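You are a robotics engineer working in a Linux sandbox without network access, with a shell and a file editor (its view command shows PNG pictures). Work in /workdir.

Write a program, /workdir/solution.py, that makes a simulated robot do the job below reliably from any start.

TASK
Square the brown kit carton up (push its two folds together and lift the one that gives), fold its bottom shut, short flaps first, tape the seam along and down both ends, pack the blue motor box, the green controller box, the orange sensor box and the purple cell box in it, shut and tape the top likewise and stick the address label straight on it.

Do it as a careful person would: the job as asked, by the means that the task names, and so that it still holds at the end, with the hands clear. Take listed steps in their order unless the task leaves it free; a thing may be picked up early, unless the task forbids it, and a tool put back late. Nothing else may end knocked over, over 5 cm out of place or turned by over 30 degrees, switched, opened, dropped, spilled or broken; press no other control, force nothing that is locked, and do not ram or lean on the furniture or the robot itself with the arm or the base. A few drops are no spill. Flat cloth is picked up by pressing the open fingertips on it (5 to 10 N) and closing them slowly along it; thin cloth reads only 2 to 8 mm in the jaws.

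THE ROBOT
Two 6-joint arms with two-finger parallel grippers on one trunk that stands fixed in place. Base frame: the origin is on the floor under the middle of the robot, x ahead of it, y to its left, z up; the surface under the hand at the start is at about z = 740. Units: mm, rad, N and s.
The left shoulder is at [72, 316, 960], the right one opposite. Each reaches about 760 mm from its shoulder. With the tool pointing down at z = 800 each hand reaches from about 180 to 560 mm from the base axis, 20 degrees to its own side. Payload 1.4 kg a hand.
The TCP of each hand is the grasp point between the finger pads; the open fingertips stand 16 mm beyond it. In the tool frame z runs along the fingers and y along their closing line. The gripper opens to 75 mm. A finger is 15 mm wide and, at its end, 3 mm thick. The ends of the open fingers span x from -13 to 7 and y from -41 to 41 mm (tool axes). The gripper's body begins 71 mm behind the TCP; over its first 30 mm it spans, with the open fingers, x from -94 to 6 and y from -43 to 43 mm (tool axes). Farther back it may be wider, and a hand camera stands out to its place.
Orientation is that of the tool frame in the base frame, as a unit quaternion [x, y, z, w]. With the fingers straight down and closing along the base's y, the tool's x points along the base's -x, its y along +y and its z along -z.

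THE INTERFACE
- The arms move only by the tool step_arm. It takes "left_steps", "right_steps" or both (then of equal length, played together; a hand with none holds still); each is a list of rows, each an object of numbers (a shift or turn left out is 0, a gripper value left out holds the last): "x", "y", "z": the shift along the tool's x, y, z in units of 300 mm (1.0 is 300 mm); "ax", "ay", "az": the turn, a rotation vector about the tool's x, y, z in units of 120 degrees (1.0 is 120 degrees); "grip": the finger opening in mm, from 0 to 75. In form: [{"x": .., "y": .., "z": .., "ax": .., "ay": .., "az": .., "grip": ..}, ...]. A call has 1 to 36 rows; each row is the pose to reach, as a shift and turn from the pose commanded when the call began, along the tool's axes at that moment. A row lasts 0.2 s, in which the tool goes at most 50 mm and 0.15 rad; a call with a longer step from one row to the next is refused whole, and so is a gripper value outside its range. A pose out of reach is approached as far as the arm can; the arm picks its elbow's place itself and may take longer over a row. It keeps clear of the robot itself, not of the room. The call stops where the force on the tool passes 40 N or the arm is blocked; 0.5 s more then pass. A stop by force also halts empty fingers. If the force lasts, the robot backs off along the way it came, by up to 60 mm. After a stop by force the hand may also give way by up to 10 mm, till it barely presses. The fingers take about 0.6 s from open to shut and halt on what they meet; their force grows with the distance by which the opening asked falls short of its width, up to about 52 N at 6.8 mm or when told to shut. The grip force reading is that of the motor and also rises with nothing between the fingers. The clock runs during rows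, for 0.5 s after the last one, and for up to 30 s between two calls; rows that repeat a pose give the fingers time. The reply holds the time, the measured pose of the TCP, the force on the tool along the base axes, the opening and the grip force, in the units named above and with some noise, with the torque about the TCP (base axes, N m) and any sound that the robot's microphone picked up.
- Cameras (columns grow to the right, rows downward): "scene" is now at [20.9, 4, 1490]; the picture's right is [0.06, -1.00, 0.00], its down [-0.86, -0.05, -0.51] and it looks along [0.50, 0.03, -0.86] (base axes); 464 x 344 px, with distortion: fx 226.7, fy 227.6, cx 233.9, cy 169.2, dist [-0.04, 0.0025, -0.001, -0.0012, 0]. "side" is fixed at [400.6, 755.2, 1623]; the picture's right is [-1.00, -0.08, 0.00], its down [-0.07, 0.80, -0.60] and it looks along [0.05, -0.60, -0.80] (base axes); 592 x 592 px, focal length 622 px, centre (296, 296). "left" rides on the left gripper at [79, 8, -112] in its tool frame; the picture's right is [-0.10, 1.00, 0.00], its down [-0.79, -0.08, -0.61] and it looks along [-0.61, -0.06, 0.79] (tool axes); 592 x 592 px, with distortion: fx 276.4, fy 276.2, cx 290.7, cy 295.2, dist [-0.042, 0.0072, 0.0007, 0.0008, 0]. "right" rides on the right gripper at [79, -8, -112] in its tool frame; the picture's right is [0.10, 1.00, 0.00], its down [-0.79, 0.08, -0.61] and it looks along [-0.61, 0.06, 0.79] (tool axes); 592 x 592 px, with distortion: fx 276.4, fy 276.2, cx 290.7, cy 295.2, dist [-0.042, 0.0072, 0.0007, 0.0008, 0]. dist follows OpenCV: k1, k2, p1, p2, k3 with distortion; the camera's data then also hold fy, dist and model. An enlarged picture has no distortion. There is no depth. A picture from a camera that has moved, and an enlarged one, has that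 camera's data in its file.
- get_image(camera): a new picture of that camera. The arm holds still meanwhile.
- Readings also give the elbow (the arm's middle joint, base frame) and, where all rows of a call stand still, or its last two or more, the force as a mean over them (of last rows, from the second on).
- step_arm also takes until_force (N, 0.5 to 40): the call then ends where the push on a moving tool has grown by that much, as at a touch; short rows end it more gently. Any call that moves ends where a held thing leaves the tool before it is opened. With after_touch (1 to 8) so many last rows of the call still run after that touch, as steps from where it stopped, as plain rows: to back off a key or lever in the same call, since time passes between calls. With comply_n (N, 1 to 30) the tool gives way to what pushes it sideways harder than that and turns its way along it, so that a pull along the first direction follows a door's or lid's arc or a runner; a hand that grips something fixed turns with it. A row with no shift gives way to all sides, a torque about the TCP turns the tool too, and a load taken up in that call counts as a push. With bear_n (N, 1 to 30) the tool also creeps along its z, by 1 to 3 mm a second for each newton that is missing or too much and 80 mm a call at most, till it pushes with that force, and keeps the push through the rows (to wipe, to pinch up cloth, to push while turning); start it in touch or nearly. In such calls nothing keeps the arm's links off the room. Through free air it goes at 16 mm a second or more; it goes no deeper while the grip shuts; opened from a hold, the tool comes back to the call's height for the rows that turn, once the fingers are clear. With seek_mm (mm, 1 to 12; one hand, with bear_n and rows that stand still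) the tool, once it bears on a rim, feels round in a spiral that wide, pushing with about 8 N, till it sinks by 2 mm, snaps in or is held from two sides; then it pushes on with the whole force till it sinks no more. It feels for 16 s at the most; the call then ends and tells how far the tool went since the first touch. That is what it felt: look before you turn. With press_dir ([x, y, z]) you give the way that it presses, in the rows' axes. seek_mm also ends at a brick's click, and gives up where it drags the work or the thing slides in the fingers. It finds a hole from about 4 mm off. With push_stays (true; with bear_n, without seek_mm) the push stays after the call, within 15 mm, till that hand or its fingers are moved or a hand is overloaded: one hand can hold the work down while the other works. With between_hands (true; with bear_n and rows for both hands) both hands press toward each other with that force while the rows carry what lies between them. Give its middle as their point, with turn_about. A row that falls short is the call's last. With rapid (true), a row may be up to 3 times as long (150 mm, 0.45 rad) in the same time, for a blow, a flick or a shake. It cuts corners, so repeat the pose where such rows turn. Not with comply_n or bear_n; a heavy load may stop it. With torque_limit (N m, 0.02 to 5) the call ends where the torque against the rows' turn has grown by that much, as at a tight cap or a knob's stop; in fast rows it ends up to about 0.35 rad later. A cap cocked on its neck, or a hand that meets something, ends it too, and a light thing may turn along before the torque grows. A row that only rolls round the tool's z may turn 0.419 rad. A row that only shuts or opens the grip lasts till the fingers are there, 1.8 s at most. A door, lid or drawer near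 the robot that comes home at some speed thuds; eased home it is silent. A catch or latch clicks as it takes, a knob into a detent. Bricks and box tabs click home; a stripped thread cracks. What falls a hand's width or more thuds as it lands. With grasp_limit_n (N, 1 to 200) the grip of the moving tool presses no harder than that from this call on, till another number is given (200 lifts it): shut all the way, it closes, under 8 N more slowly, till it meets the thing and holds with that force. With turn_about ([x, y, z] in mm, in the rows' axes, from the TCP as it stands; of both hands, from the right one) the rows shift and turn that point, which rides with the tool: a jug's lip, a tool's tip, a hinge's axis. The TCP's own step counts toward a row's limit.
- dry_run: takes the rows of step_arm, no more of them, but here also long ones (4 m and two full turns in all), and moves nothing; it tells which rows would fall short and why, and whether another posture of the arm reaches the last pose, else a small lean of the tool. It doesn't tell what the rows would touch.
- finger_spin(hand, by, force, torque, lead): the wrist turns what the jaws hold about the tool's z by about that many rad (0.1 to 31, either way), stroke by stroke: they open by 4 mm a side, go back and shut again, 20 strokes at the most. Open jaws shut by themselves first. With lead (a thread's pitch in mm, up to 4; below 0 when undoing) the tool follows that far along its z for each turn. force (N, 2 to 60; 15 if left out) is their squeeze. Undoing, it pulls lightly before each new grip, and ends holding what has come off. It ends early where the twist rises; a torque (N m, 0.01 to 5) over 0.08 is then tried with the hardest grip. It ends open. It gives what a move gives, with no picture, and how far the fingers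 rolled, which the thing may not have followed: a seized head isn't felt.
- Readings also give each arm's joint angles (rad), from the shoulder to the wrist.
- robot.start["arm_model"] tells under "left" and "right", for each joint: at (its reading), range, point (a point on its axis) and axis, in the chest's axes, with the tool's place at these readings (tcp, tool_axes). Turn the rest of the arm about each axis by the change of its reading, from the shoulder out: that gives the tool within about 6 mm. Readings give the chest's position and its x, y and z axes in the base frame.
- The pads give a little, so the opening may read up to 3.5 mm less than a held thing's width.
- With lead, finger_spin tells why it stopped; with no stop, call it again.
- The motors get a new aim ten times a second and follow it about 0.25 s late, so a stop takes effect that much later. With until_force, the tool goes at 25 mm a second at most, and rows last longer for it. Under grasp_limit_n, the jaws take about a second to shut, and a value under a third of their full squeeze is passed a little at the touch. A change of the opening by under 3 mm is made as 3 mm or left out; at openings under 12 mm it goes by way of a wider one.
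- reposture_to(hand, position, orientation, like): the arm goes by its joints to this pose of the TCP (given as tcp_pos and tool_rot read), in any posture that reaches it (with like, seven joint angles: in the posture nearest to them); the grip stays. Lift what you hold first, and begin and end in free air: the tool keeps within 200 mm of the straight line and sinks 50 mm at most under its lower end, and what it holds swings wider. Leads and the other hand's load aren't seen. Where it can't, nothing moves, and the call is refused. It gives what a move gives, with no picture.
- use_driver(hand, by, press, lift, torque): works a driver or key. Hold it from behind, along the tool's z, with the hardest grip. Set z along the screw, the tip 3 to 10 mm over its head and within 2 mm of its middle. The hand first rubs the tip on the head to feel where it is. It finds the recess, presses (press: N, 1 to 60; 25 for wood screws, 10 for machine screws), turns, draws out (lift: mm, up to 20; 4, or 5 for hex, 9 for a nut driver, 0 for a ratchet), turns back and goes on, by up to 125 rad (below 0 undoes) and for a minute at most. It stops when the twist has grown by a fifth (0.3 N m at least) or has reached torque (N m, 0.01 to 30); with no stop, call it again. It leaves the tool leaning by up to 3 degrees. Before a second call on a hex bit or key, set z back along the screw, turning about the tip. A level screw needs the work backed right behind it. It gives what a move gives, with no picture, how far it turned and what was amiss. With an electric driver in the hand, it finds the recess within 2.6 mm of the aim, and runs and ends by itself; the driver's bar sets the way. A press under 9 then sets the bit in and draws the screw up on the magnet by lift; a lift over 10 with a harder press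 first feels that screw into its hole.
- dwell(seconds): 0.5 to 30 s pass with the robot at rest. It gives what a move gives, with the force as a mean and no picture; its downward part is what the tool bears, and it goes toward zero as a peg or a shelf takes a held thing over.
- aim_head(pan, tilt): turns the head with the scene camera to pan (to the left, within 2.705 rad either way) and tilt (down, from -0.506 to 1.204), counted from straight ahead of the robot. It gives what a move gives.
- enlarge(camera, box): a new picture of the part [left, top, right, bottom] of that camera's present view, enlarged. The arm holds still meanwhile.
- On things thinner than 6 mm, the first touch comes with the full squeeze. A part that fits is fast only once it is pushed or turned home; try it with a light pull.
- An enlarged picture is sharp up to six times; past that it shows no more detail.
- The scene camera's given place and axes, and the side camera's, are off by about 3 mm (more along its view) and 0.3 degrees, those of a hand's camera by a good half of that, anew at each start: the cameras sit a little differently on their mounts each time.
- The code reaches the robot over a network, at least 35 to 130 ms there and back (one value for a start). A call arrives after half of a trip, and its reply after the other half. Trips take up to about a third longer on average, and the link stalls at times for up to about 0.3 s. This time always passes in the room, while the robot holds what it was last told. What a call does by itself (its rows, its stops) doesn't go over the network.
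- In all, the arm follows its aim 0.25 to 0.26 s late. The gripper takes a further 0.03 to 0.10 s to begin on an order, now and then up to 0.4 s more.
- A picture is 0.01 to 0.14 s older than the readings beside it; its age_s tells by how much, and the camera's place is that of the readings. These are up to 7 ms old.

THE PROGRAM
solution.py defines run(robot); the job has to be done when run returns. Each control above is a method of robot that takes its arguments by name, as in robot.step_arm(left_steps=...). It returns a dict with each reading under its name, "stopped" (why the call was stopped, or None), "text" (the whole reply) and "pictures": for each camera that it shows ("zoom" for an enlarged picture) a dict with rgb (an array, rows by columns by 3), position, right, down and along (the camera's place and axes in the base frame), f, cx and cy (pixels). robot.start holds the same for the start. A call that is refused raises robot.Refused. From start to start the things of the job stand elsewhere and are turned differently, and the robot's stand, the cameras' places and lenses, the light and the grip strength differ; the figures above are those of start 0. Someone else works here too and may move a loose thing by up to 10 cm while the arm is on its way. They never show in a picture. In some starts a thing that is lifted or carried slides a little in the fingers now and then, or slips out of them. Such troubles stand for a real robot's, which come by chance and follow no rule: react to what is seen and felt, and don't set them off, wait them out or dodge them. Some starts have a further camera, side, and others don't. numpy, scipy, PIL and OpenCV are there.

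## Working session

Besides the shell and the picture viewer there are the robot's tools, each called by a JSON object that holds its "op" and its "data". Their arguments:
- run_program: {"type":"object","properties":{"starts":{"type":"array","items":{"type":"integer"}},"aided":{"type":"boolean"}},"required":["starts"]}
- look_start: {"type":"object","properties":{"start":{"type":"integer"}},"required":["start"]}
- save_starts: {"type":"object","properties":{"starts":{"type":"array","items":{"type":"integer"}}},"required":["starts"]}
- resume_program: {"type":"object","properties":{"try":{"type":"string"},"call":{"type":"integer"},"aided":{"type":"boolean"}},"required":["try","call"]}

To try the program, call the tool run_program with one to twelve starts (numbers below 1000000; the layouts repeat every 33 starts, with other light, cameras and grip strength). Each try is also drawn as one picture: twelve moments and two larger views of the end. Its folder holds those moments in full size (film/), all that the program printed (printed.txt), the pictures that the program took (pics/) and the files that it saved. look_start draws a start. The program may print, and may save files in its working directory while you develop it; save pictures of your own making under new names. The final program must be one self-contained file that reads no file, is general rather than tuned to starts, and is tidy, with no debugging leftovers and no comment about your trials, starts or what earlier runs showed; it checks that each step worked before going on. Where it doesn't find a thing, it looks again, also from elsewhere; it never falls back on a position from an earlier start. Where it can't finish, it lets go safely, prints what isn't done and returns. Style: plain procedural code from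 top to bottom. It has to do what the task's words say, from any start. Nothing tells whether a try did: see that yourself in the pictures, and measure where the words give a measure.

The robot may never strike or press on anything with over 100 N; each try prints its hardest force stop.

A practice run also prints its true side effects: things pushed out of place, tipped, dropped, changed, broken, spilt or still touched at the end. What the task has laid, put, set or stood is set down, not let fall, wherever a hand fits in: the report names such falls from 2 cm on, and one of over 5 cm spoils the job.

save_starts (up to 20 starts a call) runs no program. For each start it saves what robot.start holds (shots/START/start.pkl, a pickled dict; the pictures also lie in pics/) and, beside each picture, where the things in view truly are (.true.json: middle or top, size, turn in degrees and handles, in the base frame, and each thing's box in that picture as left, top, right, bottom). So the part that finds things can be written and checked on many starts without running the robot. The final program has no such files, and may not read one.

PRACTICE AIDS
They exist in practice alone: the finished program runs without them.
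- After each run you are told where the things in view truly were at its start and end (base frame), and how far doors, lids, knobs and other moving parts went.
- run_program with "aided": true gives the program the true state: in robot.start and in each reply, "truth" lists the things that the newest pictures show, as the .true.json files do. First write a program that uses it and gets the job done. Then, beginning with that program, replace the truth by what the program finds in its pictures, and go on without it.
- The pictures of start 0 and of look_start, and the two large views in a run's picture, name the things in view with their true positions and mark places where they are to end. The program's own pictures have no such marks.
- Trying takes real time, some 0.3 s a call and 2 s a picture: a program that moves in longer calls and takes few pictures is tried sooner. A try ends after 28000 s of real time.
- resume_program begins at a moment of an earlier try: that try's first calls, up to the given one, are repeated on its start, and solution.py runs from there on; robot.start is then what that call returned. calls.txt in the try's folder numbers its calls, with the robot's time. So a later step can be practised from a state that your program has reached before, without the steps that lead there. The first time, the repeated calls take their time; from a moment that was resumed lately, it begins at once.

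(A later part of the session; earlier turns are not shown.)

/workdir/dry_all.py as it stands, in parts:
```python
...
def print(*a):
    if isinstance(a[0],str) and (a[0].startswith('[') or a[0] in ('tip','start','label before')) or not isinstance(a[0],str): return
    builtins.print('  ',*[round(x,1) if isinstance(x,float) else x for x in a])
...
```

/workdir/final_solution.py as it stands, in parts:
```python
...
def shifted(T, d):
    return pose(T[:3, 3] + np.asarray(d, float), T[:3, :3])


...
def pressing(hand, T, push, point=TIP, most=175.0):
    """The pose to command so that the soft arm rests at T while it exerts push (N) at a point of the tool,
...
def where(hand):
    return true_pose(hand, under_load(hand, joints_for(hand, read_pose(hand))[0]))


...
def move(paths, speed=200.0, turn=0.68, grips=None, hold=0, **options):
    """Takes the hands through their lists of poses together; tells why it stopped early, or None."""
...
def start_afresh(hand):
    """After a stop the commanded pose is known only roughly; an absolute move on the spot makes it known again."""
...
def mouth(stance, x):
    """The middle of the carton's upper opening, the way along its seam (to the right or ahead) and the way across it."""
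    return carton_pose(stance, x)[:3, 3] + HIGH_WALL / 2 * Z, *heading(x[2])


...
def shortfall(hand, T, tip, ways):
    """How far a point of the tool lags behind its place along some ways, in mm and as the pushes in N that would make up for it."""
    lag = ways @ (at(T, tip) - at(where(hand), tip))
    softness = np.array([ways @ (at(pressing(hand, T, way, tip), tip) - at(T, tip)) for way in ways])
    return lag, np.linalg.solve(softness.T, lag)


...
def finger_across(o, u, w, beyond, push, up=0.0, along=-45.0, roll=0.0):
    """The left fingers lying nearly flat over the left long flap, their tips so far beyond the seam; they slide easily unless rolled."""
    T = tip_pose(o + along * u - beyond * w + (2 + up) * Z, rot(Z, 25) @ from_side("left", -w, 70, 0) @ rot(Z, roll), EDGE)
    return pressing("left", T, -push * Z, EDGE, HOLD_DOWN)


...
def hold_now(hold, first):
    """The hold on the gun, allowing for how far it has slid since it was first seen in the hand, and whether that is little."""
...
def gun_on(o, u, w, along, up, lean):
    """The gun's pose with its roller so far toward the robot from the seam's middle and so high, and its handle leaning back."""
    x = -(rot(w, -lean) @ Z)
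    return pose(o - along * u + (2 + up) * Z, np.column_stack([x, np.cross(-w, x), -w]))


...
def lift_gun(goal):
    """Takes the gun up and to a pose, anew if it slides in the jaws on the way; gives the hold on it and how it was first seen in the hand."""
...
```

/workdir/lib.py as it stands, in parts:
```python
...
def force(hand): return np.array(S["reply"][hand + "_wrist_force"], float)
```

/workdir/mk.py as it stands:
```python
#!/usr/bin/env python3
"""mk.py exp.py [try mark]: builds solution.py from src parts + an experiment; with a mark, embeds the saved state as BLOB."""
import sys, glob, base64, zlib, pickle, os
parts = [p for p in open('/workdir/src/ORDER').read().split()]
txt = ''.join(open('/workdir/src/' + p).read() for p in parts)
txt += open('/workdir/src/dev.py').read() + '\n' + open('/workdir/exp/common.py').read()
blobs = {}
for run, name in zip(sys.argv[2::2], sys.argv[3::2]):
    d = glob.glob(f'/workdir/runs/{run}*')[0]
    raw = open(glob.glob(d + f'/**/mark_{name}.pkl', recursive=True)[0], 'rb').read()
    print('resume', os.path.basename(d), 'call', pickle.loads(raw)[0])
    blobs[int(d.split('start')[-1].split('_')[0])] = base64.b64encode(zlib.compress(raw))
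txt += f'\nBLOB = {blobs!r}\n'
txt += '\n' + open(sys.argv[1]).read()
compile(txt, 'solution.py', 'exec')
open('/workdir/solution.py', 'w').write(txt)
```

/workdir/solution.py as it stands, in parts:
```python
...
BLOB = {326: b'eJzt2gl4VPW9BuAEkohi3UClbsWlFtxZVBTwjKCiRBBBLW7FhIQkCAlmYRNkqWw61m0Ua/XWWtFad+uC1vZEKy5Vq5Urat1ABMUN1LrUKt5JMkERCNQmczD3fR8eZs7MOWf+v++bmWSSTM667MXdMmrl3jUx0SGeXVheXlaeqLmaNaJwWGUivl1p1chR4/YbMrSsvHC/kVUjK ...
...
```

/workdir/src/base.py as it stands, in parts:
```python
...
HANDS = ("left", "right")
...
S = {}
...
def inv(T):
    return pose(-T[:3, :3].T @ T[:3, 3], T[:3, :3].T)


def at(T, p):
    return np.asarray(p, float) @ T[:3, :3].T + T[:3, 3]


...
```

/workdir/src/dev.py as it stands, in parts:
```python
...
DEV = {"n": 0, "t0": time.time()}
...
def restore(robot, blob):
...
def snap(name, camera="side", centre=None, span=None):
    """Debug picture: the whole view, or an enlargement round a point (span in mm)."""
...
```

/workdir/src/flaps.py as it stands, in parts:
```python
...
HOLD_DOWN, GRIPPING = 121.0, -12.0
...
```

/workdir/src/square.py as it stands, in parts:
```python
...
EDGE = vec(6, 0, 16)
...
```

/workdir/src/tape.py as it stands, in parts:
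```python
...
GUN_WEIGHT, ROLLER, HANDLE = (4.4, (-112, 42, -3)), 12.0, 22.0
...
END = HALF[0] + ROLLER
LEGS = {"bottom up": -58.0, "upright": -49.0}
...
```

```bash
cd /workdir && cp -r src src_bak6 && cat exp/common.py | head -60 && cat > exp/s1.py <<'EOF'
def run(robot):
    restore(robot, BLOB)
    o, u, w = mouth(*S["carton"])
    taken, first = lift_gun(shifted(gun_on(o, u, w, -END - 30, -20, 3), -60 * w))
    down = LEGS[S["carton"][0]]
    axes, trim, finger, hold = np.column_stack([-u, -w, Z]), np.zeros(3), where("left"), hold_now(taken, first)[0]

    def roll(stops, free=(), within=6.0, speed=70):
        for _ in range(3):
            tools = [gun_on(o, u, w, *s[:3]) @ hold for s in stops]
            stopped = move({"right": [pressing("right", T, axes @ (trim + (s[3], 0, s[4])), inv(hold)[:3, 3]) for T, s in zip(tools, stops)],
                            "left": [pressing("left", finger, 0.8 * s[3] * u - 20 * Z, EDGE, HOLD_DOWN) for s in stops]}, speed=speed, turn=0.5)
            stops = stops[-1:]
            if stopped:
                print('STOPPED',stopped)
                for hand in HANDS:
                    start_afresh(hand)
                continue
            print(f"[{DEV['n']}] {np.array(stops[0])} at {((G:=where('right')@inv(hold))[:3,3]-o-2*Z)@axes} lean {math.degrees(math.atan2(G[:3,0]@u,-G[2,0])):.0f} F {force('right')@axes} L {(at(where('left'),EDGE)-o-2*Z)@axes}",[l[7:] for l in S['reply']['text'].split('\n') if 'hear' in l])
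            if not free:
                break
            lag, need = shortfall("right", tools[-1], inv(hold)[:3, 3], axes[:, free].T)
            trim[list(free)] = np.clip(trim[list(free)] + 0.7 * need, -2.5, 2.5)
            if np.abs(lag).max() < within:
                break
        return ((where("right") @ inv(hold))[:3, 3] - o - 2 * Z) @ axes

    def far(leave, land):
        print('--- far', leave, land); trim[:] = 0
        roll([(-END - 28, -45, 3, 0, 0), (-END - 14, down, 3, 0, 0)], (1, 2), speed=120)
        roll([(-END, down, 3, 0, 0), (-END, down, 3, 6, 0)])
        roll([(-END, leave, 3, 6, 0.8)], (1, 2), 5)
        roll([(-END - 10, leave, 3, 0, 0)])
        roll([(-END - 10, 22, 7, 0, 0.8), (land - 5, 20, 10, 0, 0)], (0, 1, 2), 5)
        trim[2] = 0
        roll([(land - 5, ROLLER, 10, 0, -8)])
        for a in (-75, -60, -45, -30):
            if a > land: roll([(a, ROLLER, 10, 1.5, -8)])

    def away():
        print('away'); trim[:] = 0
        roll([(-35, ROLLER, 10, 0, 0), (-35, 40, 10, 0, 0)])
        for z in (65, 90, 110): roll([(-35, z, 10, 0, 0)])
        roll([(-END - 28, 40, 3, 0, 0)], speed=150)

    for leave, land in ((-10, -100), (-20, -88), (-30, -88), (-20, -75), (-10, -100)):
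        far(leave, land)
        if (leave, land) == (-10, -100) and DEV.get('second'): break
        DEV['second'] = True
        away()
    finger = finger_across(o, u, w, -48, 0, along=10)
    move({"left": [where("left"), shifted(where("left"), 18 * Z), shifted(finger, 18 * Z), finger]}, speed=120)
    finger = where("left"); trim[0] = 0
    roll([(-30, ROLLER, 10, 0.8, -8)])

    def finish():
        roll([(END, down, 49, -6, -0.8)], (1, 2), 10)
        for lean in (45, 41, 37, 33):
            S["heard"] = ""
            roll([(END, down, lean, -5, 0)])
            if "snap" in S["heard"]:
                break
        trim[:] = 0
        roll([(END + 4, down, 38, 0, 0), (END + 40, -30, 38, 0, 0), (END + 40, 45, 28, 0, 0)], speed=120)

    print('--- round in touch')
    roll([(50, ROLLER, 20, 0.8, -8), (END - 37, ROLLER, 48, 0.8, -7)], (0, 1), 10)
    for a in (END - 24, END - 14, END - 6, END + 2): roll([(a, ROLLER, 49, 0.8, -6)])
    roll([(END, -14, 49, 0, 0), (END, -18, 49, -6, 0)])
    finish(); snap('first', 'scene', o, 420)
    for leave, land in ((104, -12), (96, -22), (88, -22), (88, -14), (80, -30)):
        print('--- near', leave, land); trim[:] = 0
        roll([(50, 30, 25, 0, 0), (50, ROLLER, 25, 0, 0), (50, ROLLER, 25, 0, -8)], speed=120)
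        roll([(leave, ROLLER, 35, 1.2, -7)], (0, 1), 4)
        trim[0] = 0
        roll([(leave, ROLLER + 8, 35, 0, 0)])
        roll([(END + 14, ROLLER + 2, 49, 0.5, 0), (END + 14, land, 49, 0, -0.5)], (0, 1, 2), 5)
        trim[0] = 0
        roll([(END, land, 49, 0, 0), (END, land, 49, -6, 0)])
        finish()
EOF
./mk.py exp/s1.py 099_start326 long-1
```

```text
def tipsnap(name,h,half=50,cy=262):
    from PIL import Image
    r=call('enlarge',camera=h,box=[290-half,cy-half,290+half,cy+half])
    Image.fromarray(np.asarray(r['pictures']['zoom']['rgb'],np.uint8)).save(f"s{DEV['n']:04d}_{name}{h[0]}.png")
def look_from(hand,eye,target,tiltdeg=25):
    best=None
    for roll in range(0,360,10):
        R=tool_axes(target-eye,rot(Z,roll)@X+0.3*Z*math.sin(math.radians(roll)))@rot(Y,tiltdeg); T=pose(eye-R@vec(79,0,-112),R)
        m=min(motor_joints(hand,T)[1],0.4); low=at(T,[[0,41,16],[0,-41,16],[-94,0,-90]])[:,2].min()
        sc=m+min(low-830,0)*0.01
        if best is None or sc>best[0]: best=(sc,T)
    return best
def savepic(name,p):
    from PIL import Image
    Image.fromarray(np.asarray(p['rgb'],np.uint8)).save(f"s{DEV['n']:04d}_{name}.png"); pickle.dump(p,open(f"p{DEV['n']:04d}_{name}.pkl",'wb'))
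OFF=vec(4.5,4.5,0)
def gun_truth():
    g=truth('red tape gun'); return pose(vec(*g['centre'])+OFF,rot(Z,g['yaw']))@pose([141.5,-50.5,0])
def grasp(b,x=-200,flip=False):
    b=math.radians(b); return pose([x,33.5,-4],tool_axes(vec(math.sin(b),0,-math.cos(b)),X if flip else -X))
def gun_at(p,s,psi):
    a=math.radians(psi); x=-(math.cos(a)*Z+math.sin(a)*s); z=np.cross(Z,s); return pose(p,np.column_stack([x,np.cross(z,x),z]))
def gunlines():
    def box(c,h):
        pts=CORNERS*h+c; return [pts[[i,j]] for i in range(8) for j in range(i) if np.abs(CORNERS[i]-CORNERS[j]).sum()==2]
    def cyl(c,r,h):
        a=np.linspace(0,2*np.pi,40); return [np.column_stack([c[0]+r*np.cos(a),c[1]+r*np.sin(a),np.full(40,z)]) for z in (-h,h)]
    return box(vec(-234.5,33.5,0),vec(64.5,10,16.5))+cyl((0,0),12,25)+cyl((-107,58.5),54.5,25)+[np.array([[-12,26,-25],[-12,26,25.]])]
def overlay(name,p,lines):
    im=cv2.resize(np.ascontiguousarray(p['rgb'],np.uint8),None,fx=1.5,fy=1.5,interpolation=cv2.INTER_CUBIC)
    for l in lines: cv2.polylines(im,[np.int32((project(p,p['C'],l)*1.5+0.25)*8)],False,(0,255,0),1,cv2.LINE_AA,3)
    cv2.imwrite(f"s{DEV['n']:04d}_{name}.png",im[...,::-1]); pickle.dump(p,open(f"p{DEV['n']:04d}_{name}.pkl",'wb'))
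def gunpic(name,G,cam='scene',pts=None):
    p=picture(cam,at(G,CORNERS*(175,85,30)+(-143,50,0)) if pts is None else pts); overlay(name,p,[at(G,l) for l in gunlines()]); return p
def grip(h,g,hold=0,**o): return move({},grips={h:g},hold=hold,**o)
def gun_now(): return where('right')@inv(S['g2'])
def gun_aim(G,F=0*Z): return pressing('right',G@S['g2'],F,inv(S['g2'])[:3,3])
def gshow(tag,o,s):
    G=gun_now(); A=S['aim']['right']@inv(S['g2']); B=np.column_stack([s,np.cross(Z,s),Z])
    psi=lambda G: math.degrees(math.atan2(-G[:3,0]@s,-G[2,0]))
    t=truth('red tape gun')
    print(f"[{DEV['n']}] {tag} roller {(G[:3,3]-o)@B} psi {psi(G):.1f} roll {math.degrees(math.asin(G[2,2])):.1f} aim-at {(A[:3,3]-G[:3,3])@B} F {force('right')@B} w {width('right')}",S['reply']['stopped'] or '',[l for l in S['reply']['text'].split('\n') if 'sound' in l or 'hear' in l])
def views(name,c,span=260,cams=('side','scene')):
    for cam in cams: snap(name+cam[:2],cam,c,span)
resume 099_start326 call 180
```

```bash
cd /workdir && ls && cat exp/s1.py && cat src/tape.py
```

```text
a1.py
a10.py
a11.py
a12.py
a13.py
a14.py
a15.py
a16.py
a17.py
a18.py
a19.py
a2.py
a20.py
a21.py
a22.py
a23.py
a24.py
a25.py
a3.py
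a4.py
a5.py
a6.py
a7.py
a8.py
a9.py
b1.py
b2.py
b3.py
b4.py
b5.py
b6.py
b7.py
b8.py
c1.py
c2.py
c3.py
c4.py
d1.py
d2.py
d3.py
dry.py
dry_all.py
dsum.py
e1.py
e2.py
e3.py
e_bal.py
e_bg.py
e_or.py
e_turn.py
ed.py
ends.py
exp
f1.py
f2.py
f3.py
f4.py
f5.py
final.py
final_solution.py
g1.py
g2.py
g3.py
g4.py
g5.py
g6.py
g7.py
h1.py
h10.py
h11.py
h2.py
h3.py
h4.py
h5.py
h6.py
h7.py
h8.py
h9.py
i1.py
i2.py
j1.py
j2.py
j3.py
j4.py
j5.py
k1.py
k2.py
k3.py
k4.py
k5.py
l1.py
l2.py
l3.py
l4.py
l5.py
l6.py
l7.py
lay.py
lib.py
m1.py
m2.py
m3.py
m4.py
m5.py
mk.py
p1.py
p2.py
p3.py
p4.py
pics
runs
sheet.py
shots
solution.py
src
src_bak1
src_bak2
src_bak3
src_bak4
src_bak5
src_bak6
start0
t1.py
t2.py
t3.py
t4.py
t5.py
t6.py
tab.py
taped.pkl
taped_104.pkl
tm.py
v
def run(robot):
    restore(robot, BLOB)
    o, u, w = mouth(*S["carton"])
    taken, first = lift_gun(shifted(gun_on(o, u, w, -END - 30, -20, 3), -60 * w))
    down = LEGS[S["carton"][0]]
    axes, trim, finger, hold = np.column_stack([-u, -w, Z]), np.zeros(3), where("left"), hold_now(taken, first)[0]

    def roll(stops, free=(), within=6.0, speed=70):
        for _ in range(3):
            tools = [gun_on(o, u, w, *s[:3]) @ hold for s in stops]
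            stopped = move({"right": [pressing("right", T, axes @ (trim + (s[3], 0, s[4])), inv(hold)[:3, 3]) for T, s in zip(tools, stops)],
                            "left": [pressing("left", finger, 0.8 * s[3] * u - 20 * Z, EDGE, HOLD_DOWN) for s in stops]}, speed=speed, turn=0.5)
            stops = stops[-1:]
            if stopped:
                print('STOPPED',stopped)
                for hand in HANDS:
                    start_afresh(hand)
                continue
            print(f"[{DEV['n']}] {np.array(stops[0])} at {((G:=where('right')@inv(hold))[:3,3]-o-2*Z)@axes} lean {math.degrees(math.atan2(G[:3,0]@u,-G[2,0])):.0f} F {force('right')@axes} L {(at(where('left'),EDGE)-o-2*Z)@axes}",[l[7:] for l in S['reply']['text'].split('\n') if 'hear' in l])
            if not free:
                break
            lag, need = shortfall("right", tools[-1], inv(hold)[:3, 3], axes[:, free].T)
            trim[list(free)] = np.clip(trim[list(free)] + 0.7 * need, -2.5, 2.5)
            if np.abs(lag).max() < within:
                break
        return ((where("right") @ inv(hold))[:3, 3] - o - 2 * Z) @ axes

    def far(leave, land):
        print('--- far', leave, land); trim[:] = 0
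        roll([(-END - 28, -45, 3, 0, 0), (-END - 14, down, 3, 0, 0)], (1, 2), speed=120)
        roll([(-END, down, 3, 0, 0), (-END, down, 3, 6, 0)])
        roll([(-END, leave, 3, 6, 0.8)], (1, 2), 5)
        roll([(-END - 10, leave, 3, 0, 0)])
        roll([(-END - 10, 22, 7, 0, 0.8), (land - 5, 20, 10, 0, 0)], (0, 1, 2), 5)
        trim[2] = 0
        roll([(land - 5, ROLLER, 10, 0, -8)])
        for a in (-75, -60, -45, -30):
            if a > land: roll([(a, ROLLER, 10, 1.5, -8)])

    def away():
        print('away'); trim[:] = 0
        roll([(-35, ROLLER, 10, 0, 0), (-35, 40, 10, 0, 0)])
        for z in (65, 90, 110): roll([(-35, z, 10, 0, 0)])
        roll([(-END - 28, 40, 3, 0, 0)], speed=150)

    for leave, land in ((-10, -100), (-20, -88), (-30, -88), (-20, -75), (-10, -100)):
        far(leave, land)
        if (leave, land) == (-10, -100) and DEV.get('second'): break
        DEV['second'] = True
        away()
    finger = finger_across(o, u, w, -48, 0, along=10)
    move({"left": [where("left"), shifted(where("left"), 18 * Z), shifted(finger, 18 * Z), finger]}, speed=120)
    finger = where("left"); trim[0] = 0
    roll([(-30, ROLLER, 10, 0.8, -8)])

    def finish():
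        roll([(END, down, 49, -6, -0.8)], (1, 2), 10)
        for lean in (45, 41, 37, 33):
            S["heard"] = ""
            roll([(END, down, lean, -5, 0)])
            if "snap" in S["heard"]:
                break
        trim[:] = 0
        roll([(END + 4, down, 38, 0, 0), (END + 40, -30, 38, 0, 0), (END + 40, 45, 28, 0, 0)], speed=120)

    print('--- round in touch')
    roll([(50, ROLLER, 20, 0.8, -8), (END - 37, ROLLER, 48, 0.8, -7)], (0, 1), 10)
    for a in (END - 24, END - 14, END - 6, END + 2): roll([(a, ROLLER, 49, 0.8, -6)])
    roll([(END, -14, 49, 0, 0), (END, -18, 49, -6, 0)])
    finish(); snap('first', 'scene', o, 420)
    for leave, land in ((104, -12), (96, -22), (88, -22), (88, -14), (80, -30)):
        print('--- near', leave, land); trim[:] = 0
        roll([(50, 30, 25, 0, 0), (50, ROLLER, 25, 0, 0), (50, ROLLER, 25, 0, -8)], speed=120)
        roll([(leave, ROLLER, 35, 1.2, -7)], (0, 1), 4)
        trim[0] = 0
        roll([(leave, ROLLER + 8, 35, 0, 0)])
        roll([(END + 14, ROLLER + 2, 49, 0.5, 0), (END + 14, land, 49, 0, -0.5)], (0, 1, 2), 5)
        trim[0] = 0
        roll([(END, land, 49, 0, 0), (END, land, 49, -6, 0)])
        finish()


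# ---------------------------------------------------------------- the tape gun

GUN_HOLD = pose([-196, 33.5, -4], tool_axes(vec(0.2, 0, -0.98), X))
GUN_BALLS = np.array([[0, 0, z, 14] for z in (-13, 13)] + [[x, 33.5, 0, 18] for x in (-235, -260, -285)] + [[-32, 14, 0, 28]]
                     + [[-107 + 28 * math.cos(a), 58.5 + 28 * math.sin(a), z, 27] for a in range(6) for z in (-5, 5)], float)
GUN_WEIGHT, ROLLER, HANDLE = (4.4, (-112, 42, -3)), 12.0, 22.0


def gun_ease(ways, hold, but="easel"):
    """How much room the gun, and the hand that holds it so, have at some poses."""
    balls = np.vstack([np.column_stack([at(G, GUN_BALLS[:, :3]), GUN_BALLS[:, 3]]) for G in ways])
    but = ("gun", "table", but)
    return min(distance(balls, blocks_but(but)), ease_of({"right": [G @ hold for G in ways]}, 40, but))


def carry_hold(ways):
    """A hold from above, the other way round than for taping, that the arm can keep through these poses of the gun."""
    holds = [pose([back, 33.5, -4], rot(Y, -lean) @ tool_axes(-Z, -X)) for back, lean in ((-202, 20), (-199, 30), (-208, 10))]
    return easiest(holds, lambda hold: gun_ease(ways, hold), 8)


def gun_way(A, B):
    """Poses of the gun on a low way from one place to another, round the feeder."""
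    A, B = (G @ pose(ROLL) for G in (A, B))
    ways = []
    for t, turn, ahead in itertools.product((0.5, 0.2, 0.8), (0.5, 0.2, 0.8), (0, -30, -60)):
        middle = pose(blend(A, B, t)[:3, 3] + ahead * X, blend(A, B, turn)[:3, :3])
        ways.append([shifted(blend(P, Q, k), 24 * Z) @ pose(-ROLL) for P, Q in ((A, middle), (middle, B)) for k in (0, 0.33, 0.67, 1)])
    return easiest(ways, lambda way: carry_hold(way)[0], 8)


def gun_rest():
    """A place for the gun well out of the carton's way, and turned so that the hand can take it the way it tapes."""
    y, z = S["places"]["label"][1, 3], S["places"]["gun"][2, 3]
    places = [pose([S["edge"] + ahead, y + aside, z], rot(Z, yaw)) @ pose(-ROLL)
              for aside in range(-40, 201, 30) for ahead in (60, 45, 80, 110) for yaw in (72, 60, 84, 48)]

    def ease(G):
        return min(gun_ease([G, shifted(G, 60 * Z)], GUN_HOLD), carry_hold([G])[0])

    roomy = list(itertools.islice((G for G in places if ease(G) > 10), 10)) or [easiest(places, ease)[1]]
    return easiest(roomy, lambda G: gun_way(S["places"]["gun"], G)[0], 6)[1]


def take_gun(hold):
    """Grips the gun's handle; gives the tool's pose in the gun's frame, or None if the gun has been moved or was missed."""
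    travel({"right": shifted(S["places"]["gun"] @ hold, 60 * Z)}, grips={"right": 50}, hold=1)
    if look_closely("right", "gun") > 18:
        return None
    T = S["places"]["gun"] @ hold
    move({"right": [shifted(T, 35 * Z), T]}, speed=100)
    settle({"right": T}); show('at gun',['right'])
    if where("right")[2, 3] < T[2, 3] + 8:
        move({}, grips={"right": 0}, grasp_limit_n=200); show('gripped',['right'])
    if not has_gun():
        move({}, grips={"right": 50})
        move({"right": shifted(T, 60 * Z)})
        return None
    S.setdefault("home", S["places"]["gun"])
    hold = inv(S["places"]["gun"]) @ where("right")
    hold[1, 3] = GUN_HOLD[1, 3]
    del S["things"]["gun"]
    holding("right", inv(hold), GUN_BALLS, *GUN_WEIGHT)
    return hold


def has_gun():
    return abs(width("right") - HANDLE) < 4


def lay_gun(G, hold):
    """Lowers the gun onto the table and lets go of it."""
    if has_gun():
        move({"right": shifted(G @ hold, 1 * Z)}, speed=70)
        settle({"right": G @ hold}, 2.5, 1); show('laid',['right'])
    S["load"], S["held"] = {}, {}
    move({}, grips={"right": 50})
    move({"right": shifted(G @ hold, 60 * Z)})
    it_is("gun", G)


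def bring_gun(place):
    """Carries the gun, just clear of the top, to the place that a function gives."""
    for _ in range(6):
        goal = place()
        way = gun_way(S["places"]["gun"], goal)[1]; print('gun to',table_numbers(goal))
        hold = take_gun(carry_hold(way)[1])
        if hold is None:
            continue
        move({"right": [G @ hold for G in way]}, speed=130)
        lay_gun(goal, hold)
        if look_closely("right", "gun") < 18:
            return
    raise Trouble("I can't move the tape gun")


def gun_home():
    """Where the gun was taken from, or as near to that as other things now allow."""
    shifts = sorted(itertools.product(range(-24, 25, 12), repeat=2), key=np.linalg.norm)
    return easiest([shifted(S["home"], (a, b, 0)) for a, b in shifts], lambda G: carry_hold([G])[0], 8)[1]


def core_in_hand(hold):
    """The pose of the roll's red core in the tool's frame as the hand's camera shows it, or None; it can slide only between the jaws' faces."""
    pic, core = picture("right"), pose(ROLL + 27.5 * Z, rot(X, 90))
    red = hued(pic, 1, 10, 0.1)
    red -= 0.3 * (1 - np.abs(red)) * np.clip(colours(pic)[2] / 60 - 1, 0, 1)
    parts = [(at(inv(core), corners), red) for corners in (CORNERS * (64.5, 10, 15.5) + (-234.5, 33.5, 0), disc(ROLL, 36.5, [27.5]))]
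    T, pixels = match(pic, [where("right") @ inv(hold) @ core @ pose(0 * Z, rot(Z, turn)) for turn in (0, -8, 8)], parts, 3)
    print('in hand', table_numbers(inv(core) @ hold @ inv(where("right")) @ T), share_of(red, pixels))
    return inv(where("right")) @ T if share_of(red, pixels) > 0.3 else None


def hold_now(hold, first):
    """The hold on the gun, allowing for how far it has slid since it was first seen in the hand, and whether that is little."""
    now = core_in_hand(hold)
    if first is None or now is None:
        return hold, has_gun()
    along, across, _ = (inv(first) @ now)[:3, 3]
    far, turn = math.hypot(along, across), rotvec(first[:3, :3].T @ now[:3, :3])[2]
    slid = pose([along, across, 0], spin(turn * Z * (far > 18 and abs(turn) > 0.12))) if far > 4 else np.eye(4)
    return hold @ first @ inv(first @ slid), has_gun() and abs(along) < 12 and abs(across) < 5


# ---------------------------------------------------------------- taping

END = HALF[0] + ROLLER
LEGS = {"bottom up": -58.0, "upright": -49.0}


def gun_on(o, u, w, along, up, lean):
    """The gun's pose with its roller so far toward the robot from the seam's middle and so high, and its handle leaning back."""
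    x = -(rot(w, -lean) @ Z)
    return pose(o - along * u + (2 + up) * Z, np.column_stack([x, np.cross(-w, x), -w]))


def sealing_ease(stance, x):
    (o, u, w), down = mouth(stance, x), LEGS[stance]
    stops = ((-END - 28, -45, 3, 0), (-END, down, 3, 6), (-END, 20, 7, 0), (END + 14, 14, 47, 0), (END, down, 47, -6), (END + 40, -30, 38, 0))
    ways = [gun_on(o, u, w, *stop[:3]) for stop in stops]
    pressed = [pressing("right", G @ GUN_HOLD, -stop[3] * u + 4 * Z, inv(GUN_HOLD)[:3, 3]) for G, stop in zip(ways, stops)]
    return min(long_flaps_ease(stance, x), gun_ease(ways, GUN_HOLD, "carton"), 120 * reach_margin("right", pressed))


def tape_seam(taken, first):
    """Rolls tape up the far end, along the seam and down the near end, and cuts it, while the left fingers hold the carton down.
    Tells whether the tape was heard to unroll at the far end; if not, none is laid."""
    (o, u, w), down = mouth(*S["carton"]), LEGS[S["carton"][0]]
    axes, trim, finger, hold = np.column_stack([-u, -w, Z]), np.zeros(3), where("left"), hold_now(taken, first)[0]

    def roll(stops, free=(), within=6.0, speed=70):
        """Goes by stops (along, up, lean, push along, push up), and makes up for what the roller lags on the free axes.
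        Gives where the roller has come to."""
        for _ in range(3):
            tools = [gun_on(o, u, w, *s[:3]) @ hold for s in stops]
            stopped = move({"right": [pressing("right", T, axes @ (trim + (s[3], 0, s[4])), inv(hold)[:3, 3]) for T, s in zip(tools, stops)],
                            "left": [pressing("left", finger, 0.8 * s[3] * u - 20 * Z, EDGE, HOLD_DOWN) for s in stops]}, speed=speed, turn=0.5)
            if not has_gun():
                raise Trouble("the tape gun has slipped out of the hand")
            stops = stops[-1:]
            if stopped:
                print('STOPPED',stopped)
                for hand in HANDS:
                    start_afresh(hand)
                continue
            print(f"[{DEV['n']}] {np.array(stops[0])} at {((G:=where('right')@inv(hold))[:3,3]-o-2*Z)@axes} lean {math.degrees(math.atan2(G[:3,0]@u,-G[2,0])):.0f} roll {math.degrees(math.asin(G[2,2])):.0f} trim {trim} F {force('right')@axes} L {(at(where('left'),EDGE)-o-2*Z)@axes} apart {between(*(arm_balls(h,where(h),width(h)) for h in HANDS)):.0f}",[l for l in S['reply']['text'].split('\n') if 'hear' in l])
            if not free:
                break
            lag, need = shortfall("right", tools[-1], inv(hold)[:3, 3], axes[:, free].T)
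            trim[list(free)] = np.clip(trim[list(free)] + 0.7 * need, -2.5, 2.5)
            if np.abs(lag).max() < within:
                break
        return ((where("right") @ inv(hold))[:3, 3] - o - 2 * Z) @ axes

    for press in (6, 7.5, 9):
        S["heard"] = ""
        roll([(-END - 28, -45, 3, 0, 0), (-END - 14, down, 3, 0, 0)], (1, 2), speed=120)
        roll([(-END, down, 3, 0, 0), (-END, down, 3, press, 0)])
        wall = roll([(-END, -18, 3, press, 0.8)], (1, 2), 10)[0]
        o -= max(0, wall + END - 3) * u
        if "rip" in S["heard"]:
            break
    else:
        roll([(-END - 30, -20, 3, 0, 0)], speed=120)
        return False
    for inward in (26, 45):
        roll([(-END, -8, 4, 2, 0.8), (-END + 3, 20, 7, 0.8, 0.8), (-END + inward, 20, 10, 0.8, 0)], (0, 1, 2), 9)
        trim[2] = 0
        if roll([(-END + inward, ROLLER, 10, 0.8, -8)], (0, 1), 10)[2] > -5:
            break
        trim[:] = 0
    roll([(-30, ROLLER, 10, 0.8, -8)], (0, 1), 10); film('mid',o,400)
    hold, trim[0] = hold_now(taken, first)[0], min(0, trim[0])
    finger = finger_across(o, u, w, -48, 0, along=10)
    move({"left": [where("left"), shifted(where("left"), 18 * Z), shifted(finger, 18 * Z), finger]}, speed=120)
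    finger = where("left")
    roll([(-30, ROLLER, 10, 0.8, -8)])
    roll([(50, ROLLER, 15, 0.8, -8), (END - 37, ROLLER, 30, 0.8, -7)], (0, 1), 10)
    roll([(END - 24, ROLLER, 35, 0.5, -2), (END - 14, ROLLER + 6, 40, 0.5, 0), (END + 14, ROLLER + 2, 47, 0.5, 0), (END + 14, -22, 47, 0, -0.5)], (0, 1, 2), 8)
    trim[0] = 0
    roll([(END, -22, 47, 0, 0), (END, -22, 47, -6, 0)])
    roll([(END, down, 47, -6, -0.8)], (1, 2), 10); film('down',o-END*u,400)
    S["heard"] = ""
    for lean in (41, 37, 33, 28):
        roll([(END, down, lean, -5, 0)])
        if "snap" in S["heard"]:
            break
    trim[:] = 0
    roll([(END + 4, down, 38, 0, 0), (END + 40, -30, 38, 0, 0), (END + 40, 45, 28, 0, 0)], speed=120); film('off',o,400)
    return True


def return_gun(hold):
    """Takes the gun back to where it lay. If its head has sunk in the jaws, that is set down first, and the handle lowered round it."""
    rest, level = S["places"]["gun"], pose(hold[:3, 3], GUN_HOLD[:3, :3])
    if has_gun():
        holding("right", inv(hold), GUN_BALLS, *GUN_WEIGHT)
        sunk = max(0.0, math.degrees(rotvec(level[:3, :3] @ hold[:3, :3].T)[1]))
        tilted = [turned(rest, at(rest, [ROLLER, 0, -26]), rest[:3, 1], sunk * k) for k in np.linspace(1, 0, 2 + int(sunk / 10))[:-1]]
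        way = [pose(at(G, hold[:3, 3]), (rest @ level)[:3, :3]) for G in tilted]
        travel({"right": shifted(way[0], 70 * Z)})
        if sunk > 8:
            move({"right": way}, speed=70); show('pivoted',['right']); film('pivoted',rest[:3,3],500)
    lay_gun(rest, level)


def lift_gun(goal):
    """Takes the gun up and to a pose, anew if it slides in the jaws on the way; gives the hold on it and how it was first seen in the hand."""
    for _ in range(8):
        if gun_ease([S["places"]["gun"], shifted(S["places"]["gun"], 60 * Z)], GUN_HOLD) < -5:
            bring_gun(gun_rest)
        taken = take_gun(GUN_HOLD)
        if taken is None:
            continue
        first = core_in_hand(taken)
        move({"right": shifted(S["places"]["gun"] @ taken, 70 * Z)}, speed=100)
        hold, firm = hold_now(taken, first)
        if firm:
            travel({"right": goal @ hold}, hold=2)
            hold, firm = hold_now(taken, first)
        if firm:
            return taken, first
        return_gun(hold)
        look_closely("right", "gun")
    raise Trouble("I can't take the tape gun")


def seal(end):
    """Folds the long flaps and tapes them down. Tells whether they stay down with the tape over both ends."""
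    stance = S["carton"][0]
    for _ in range(4):
        bring_carton(lambda x: sealing_ease(stance, x), (430, 415, 445, 400, 460), (-22, -28, -15))
        travel(pushing(on_long_flaps(*mouth(*S["carton"]), -28), 0, 40), grips={"left": 0, "right": 70})
        if carton_stayed():
            break
    if not fold_long_flaps(end):
        return False
    mark('long%d' % end)
    o, u, w = mouth(*S["carton"])
    taken, first = lift_gun(shifted(gun_on(o, u, w, -END - 30, -20, 3), -60 * w))
    caught = tape_seam(taken, first)
    move({"left": [where("left"), shifted(where("left"), 65 * Z)]}, speed=120)
    travel({"left": PARK["left"]})
    return_gun(hold_now(taken, first)[0])
    find_carton(folds=[folded(LONG_FLAPS, end, 50)])
    return caught and S["flaps"]["front", end] == 90


def shut(end):
    """Folds an end shut, short flaps first, and tapes it. Short flaps that stand in the long ones' way are folded again for longer."""
    for seconds in (10, 16, 24, 30, 30):
        if long_flaps_stand():
            if not fold_short_flaps(end, seconds):
                continue
            mark('short%d' % end)
        if seal(end):
            return
    raise Trouble("the flaps don't stay shut")
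```

{"op": "resume_program", "data": {"try": "099_start326", "call": 180, "aided": true}}

```text
start 326: the program ran to its end; ended at 488 s after 153 calls; force stops 0; side effects: kit carton back bottom is still touched; camp gun is still touched; picture: runs/105_start326/film.png
truly, at the start (base frame, mm): brown kit carton middle [476.0, 46.0, 742.0], turned -80.0 degrees; blue motor box middle [387.0, 388.0, 762.0], turned 89.0 degrees; brown kit carton inside top [432.0, 38.0, 818.0], turned -80.0 degrees; green controller box middle [397.0, 487.0, 759.0], turned 82.0 degrees; orange sensor box middle [494.0, 380.0, 760.0], turned 80.0 degrees; purple cell box middle [504.0, 479.0, 759.0], turned 91.0 degrees; address label middle [540.0, -463.0, 815.0], turned -76.0 degrees; label feeder middle [565.0, -456.0, 777.0], turned -76.0 degrees; brown kit carton right bottom flap middle [426.0, -151.0, 744.0], turned to -0.0 degrees (shut 90.0, open 0.0); order board middle [448.0, 433.0, 744.0], turned 86.0 degrees; red tape gun middle [553.0, -290.0, 769.0], turned 5.0 degrees; brown kit carton back bottom flap middle [415.0, -118.0, 751.0], turned to 0.0 degrees (shut 90.0, open 0.0); brown kit carton back wall middle [503.0, -102.0, 751.0], turned to 178.0 degrees (shut 90.0, open 0.0)
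truly, at the end (base frame, mm): brown kit carton middle [408.0, -68.0, 866.0], turned -18.0 degrees; blue motor box middle [387.0, 388.0, 762.0], turned 89.0 degrees; brown kit carton inside top [431.0, 5.0, 911.0], turned -18.0 degrees; green controller box middle [397.0, 487.0, 759.0], turned 82.0 degrees; orange sensor box middle [494.0, 380.0, 760.0], turned 80.0 degrees; purple cell box middle [504.0, 479.0, 759.0], turned 91.0 degrees; address label middle [540.0, -463.0, 815.0], turned -76.0 degrees; brown kit carton back bottom flap middle [449.0, 40.0, 917.0], turned to 90.5 degrees (shut 90.0, open 0.0); brown kit carton back wall middle [461.0, 77.0, 866.0], turned to 92.5 degrees (shut 90.0, open 0.0); red tape gun middle [252.0, 70.0, 1114.0], turned -17.0 degrees; brown kit carton left bottom flap middle [364.0, 26.0, 910.0], turned to 94.7 degrees (shut 90.0, open 0.0); brown kit carton front bottom flap middle [419.0, -31.0, 917.0], turned to 90.4 degrees (shut 90.0, open 0.0); brown kit carton right bottom flap middle [505.0, -17.0, 909.0], turned to 96.6 degrees (shut 90.0, open 0.0); brown kit carton left wall middle [328.0, 39.0, 866.0], turned to 87.5 degrees (shut 90.0, open 0.0); brown kit carton right wall middle [541.0, -30.0, 866.0], turned to 87.5 degrees (shut 90.0, open 0.0); brown kit carton back top flap middle [461.0, 76.0, 778.0], turned to 0.5 degrees (shut 90.0, open 0.0)
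truly, parts that move: brown kit carton right bottom flap turns from 90 (shut) to 0 (open) degrees: -0 at the start, -0 to 159.4 on the way, 96.6 at the end; brown kit carton back bottom flap turns from 90 (shut) to 0 (open) degrees: 0 at the start, 0 to 90.5 on the way, 90.5 at the end; brown kit carton back wall turns from 90 (shut) to 0 (open) degrees: 178 at the start, 45 to 178 on the way, 92.5 at the end; brown kit carton left wall turns from 90 (shut) to 0 (open) degrees: 2 at the start, 2 to 135 on the way, 87.5 at the end; brown kit carton left top flap turns from 90 (shut) to 0 (open) degrees: 0 at the start, 0 to 0.6 on the way, 0.5 at the end; brown kit carton left bottom flap turns from 90 (shut) to 0 (open) degrees: 0 at the start, 0 to 156.5 on the way, 94.7 at the end; brown kit carton front bottom flap turns from 90 (shut) to 0 (open) degrees: 0 at the start, 0 to 90.5 on the way, 90.4 at the end; brown kit carton front top flap turns from 90 (shut) to 0 (open) degrees: 0 at the start, -2.8 to 4.5 on the way, 2 at the end
```

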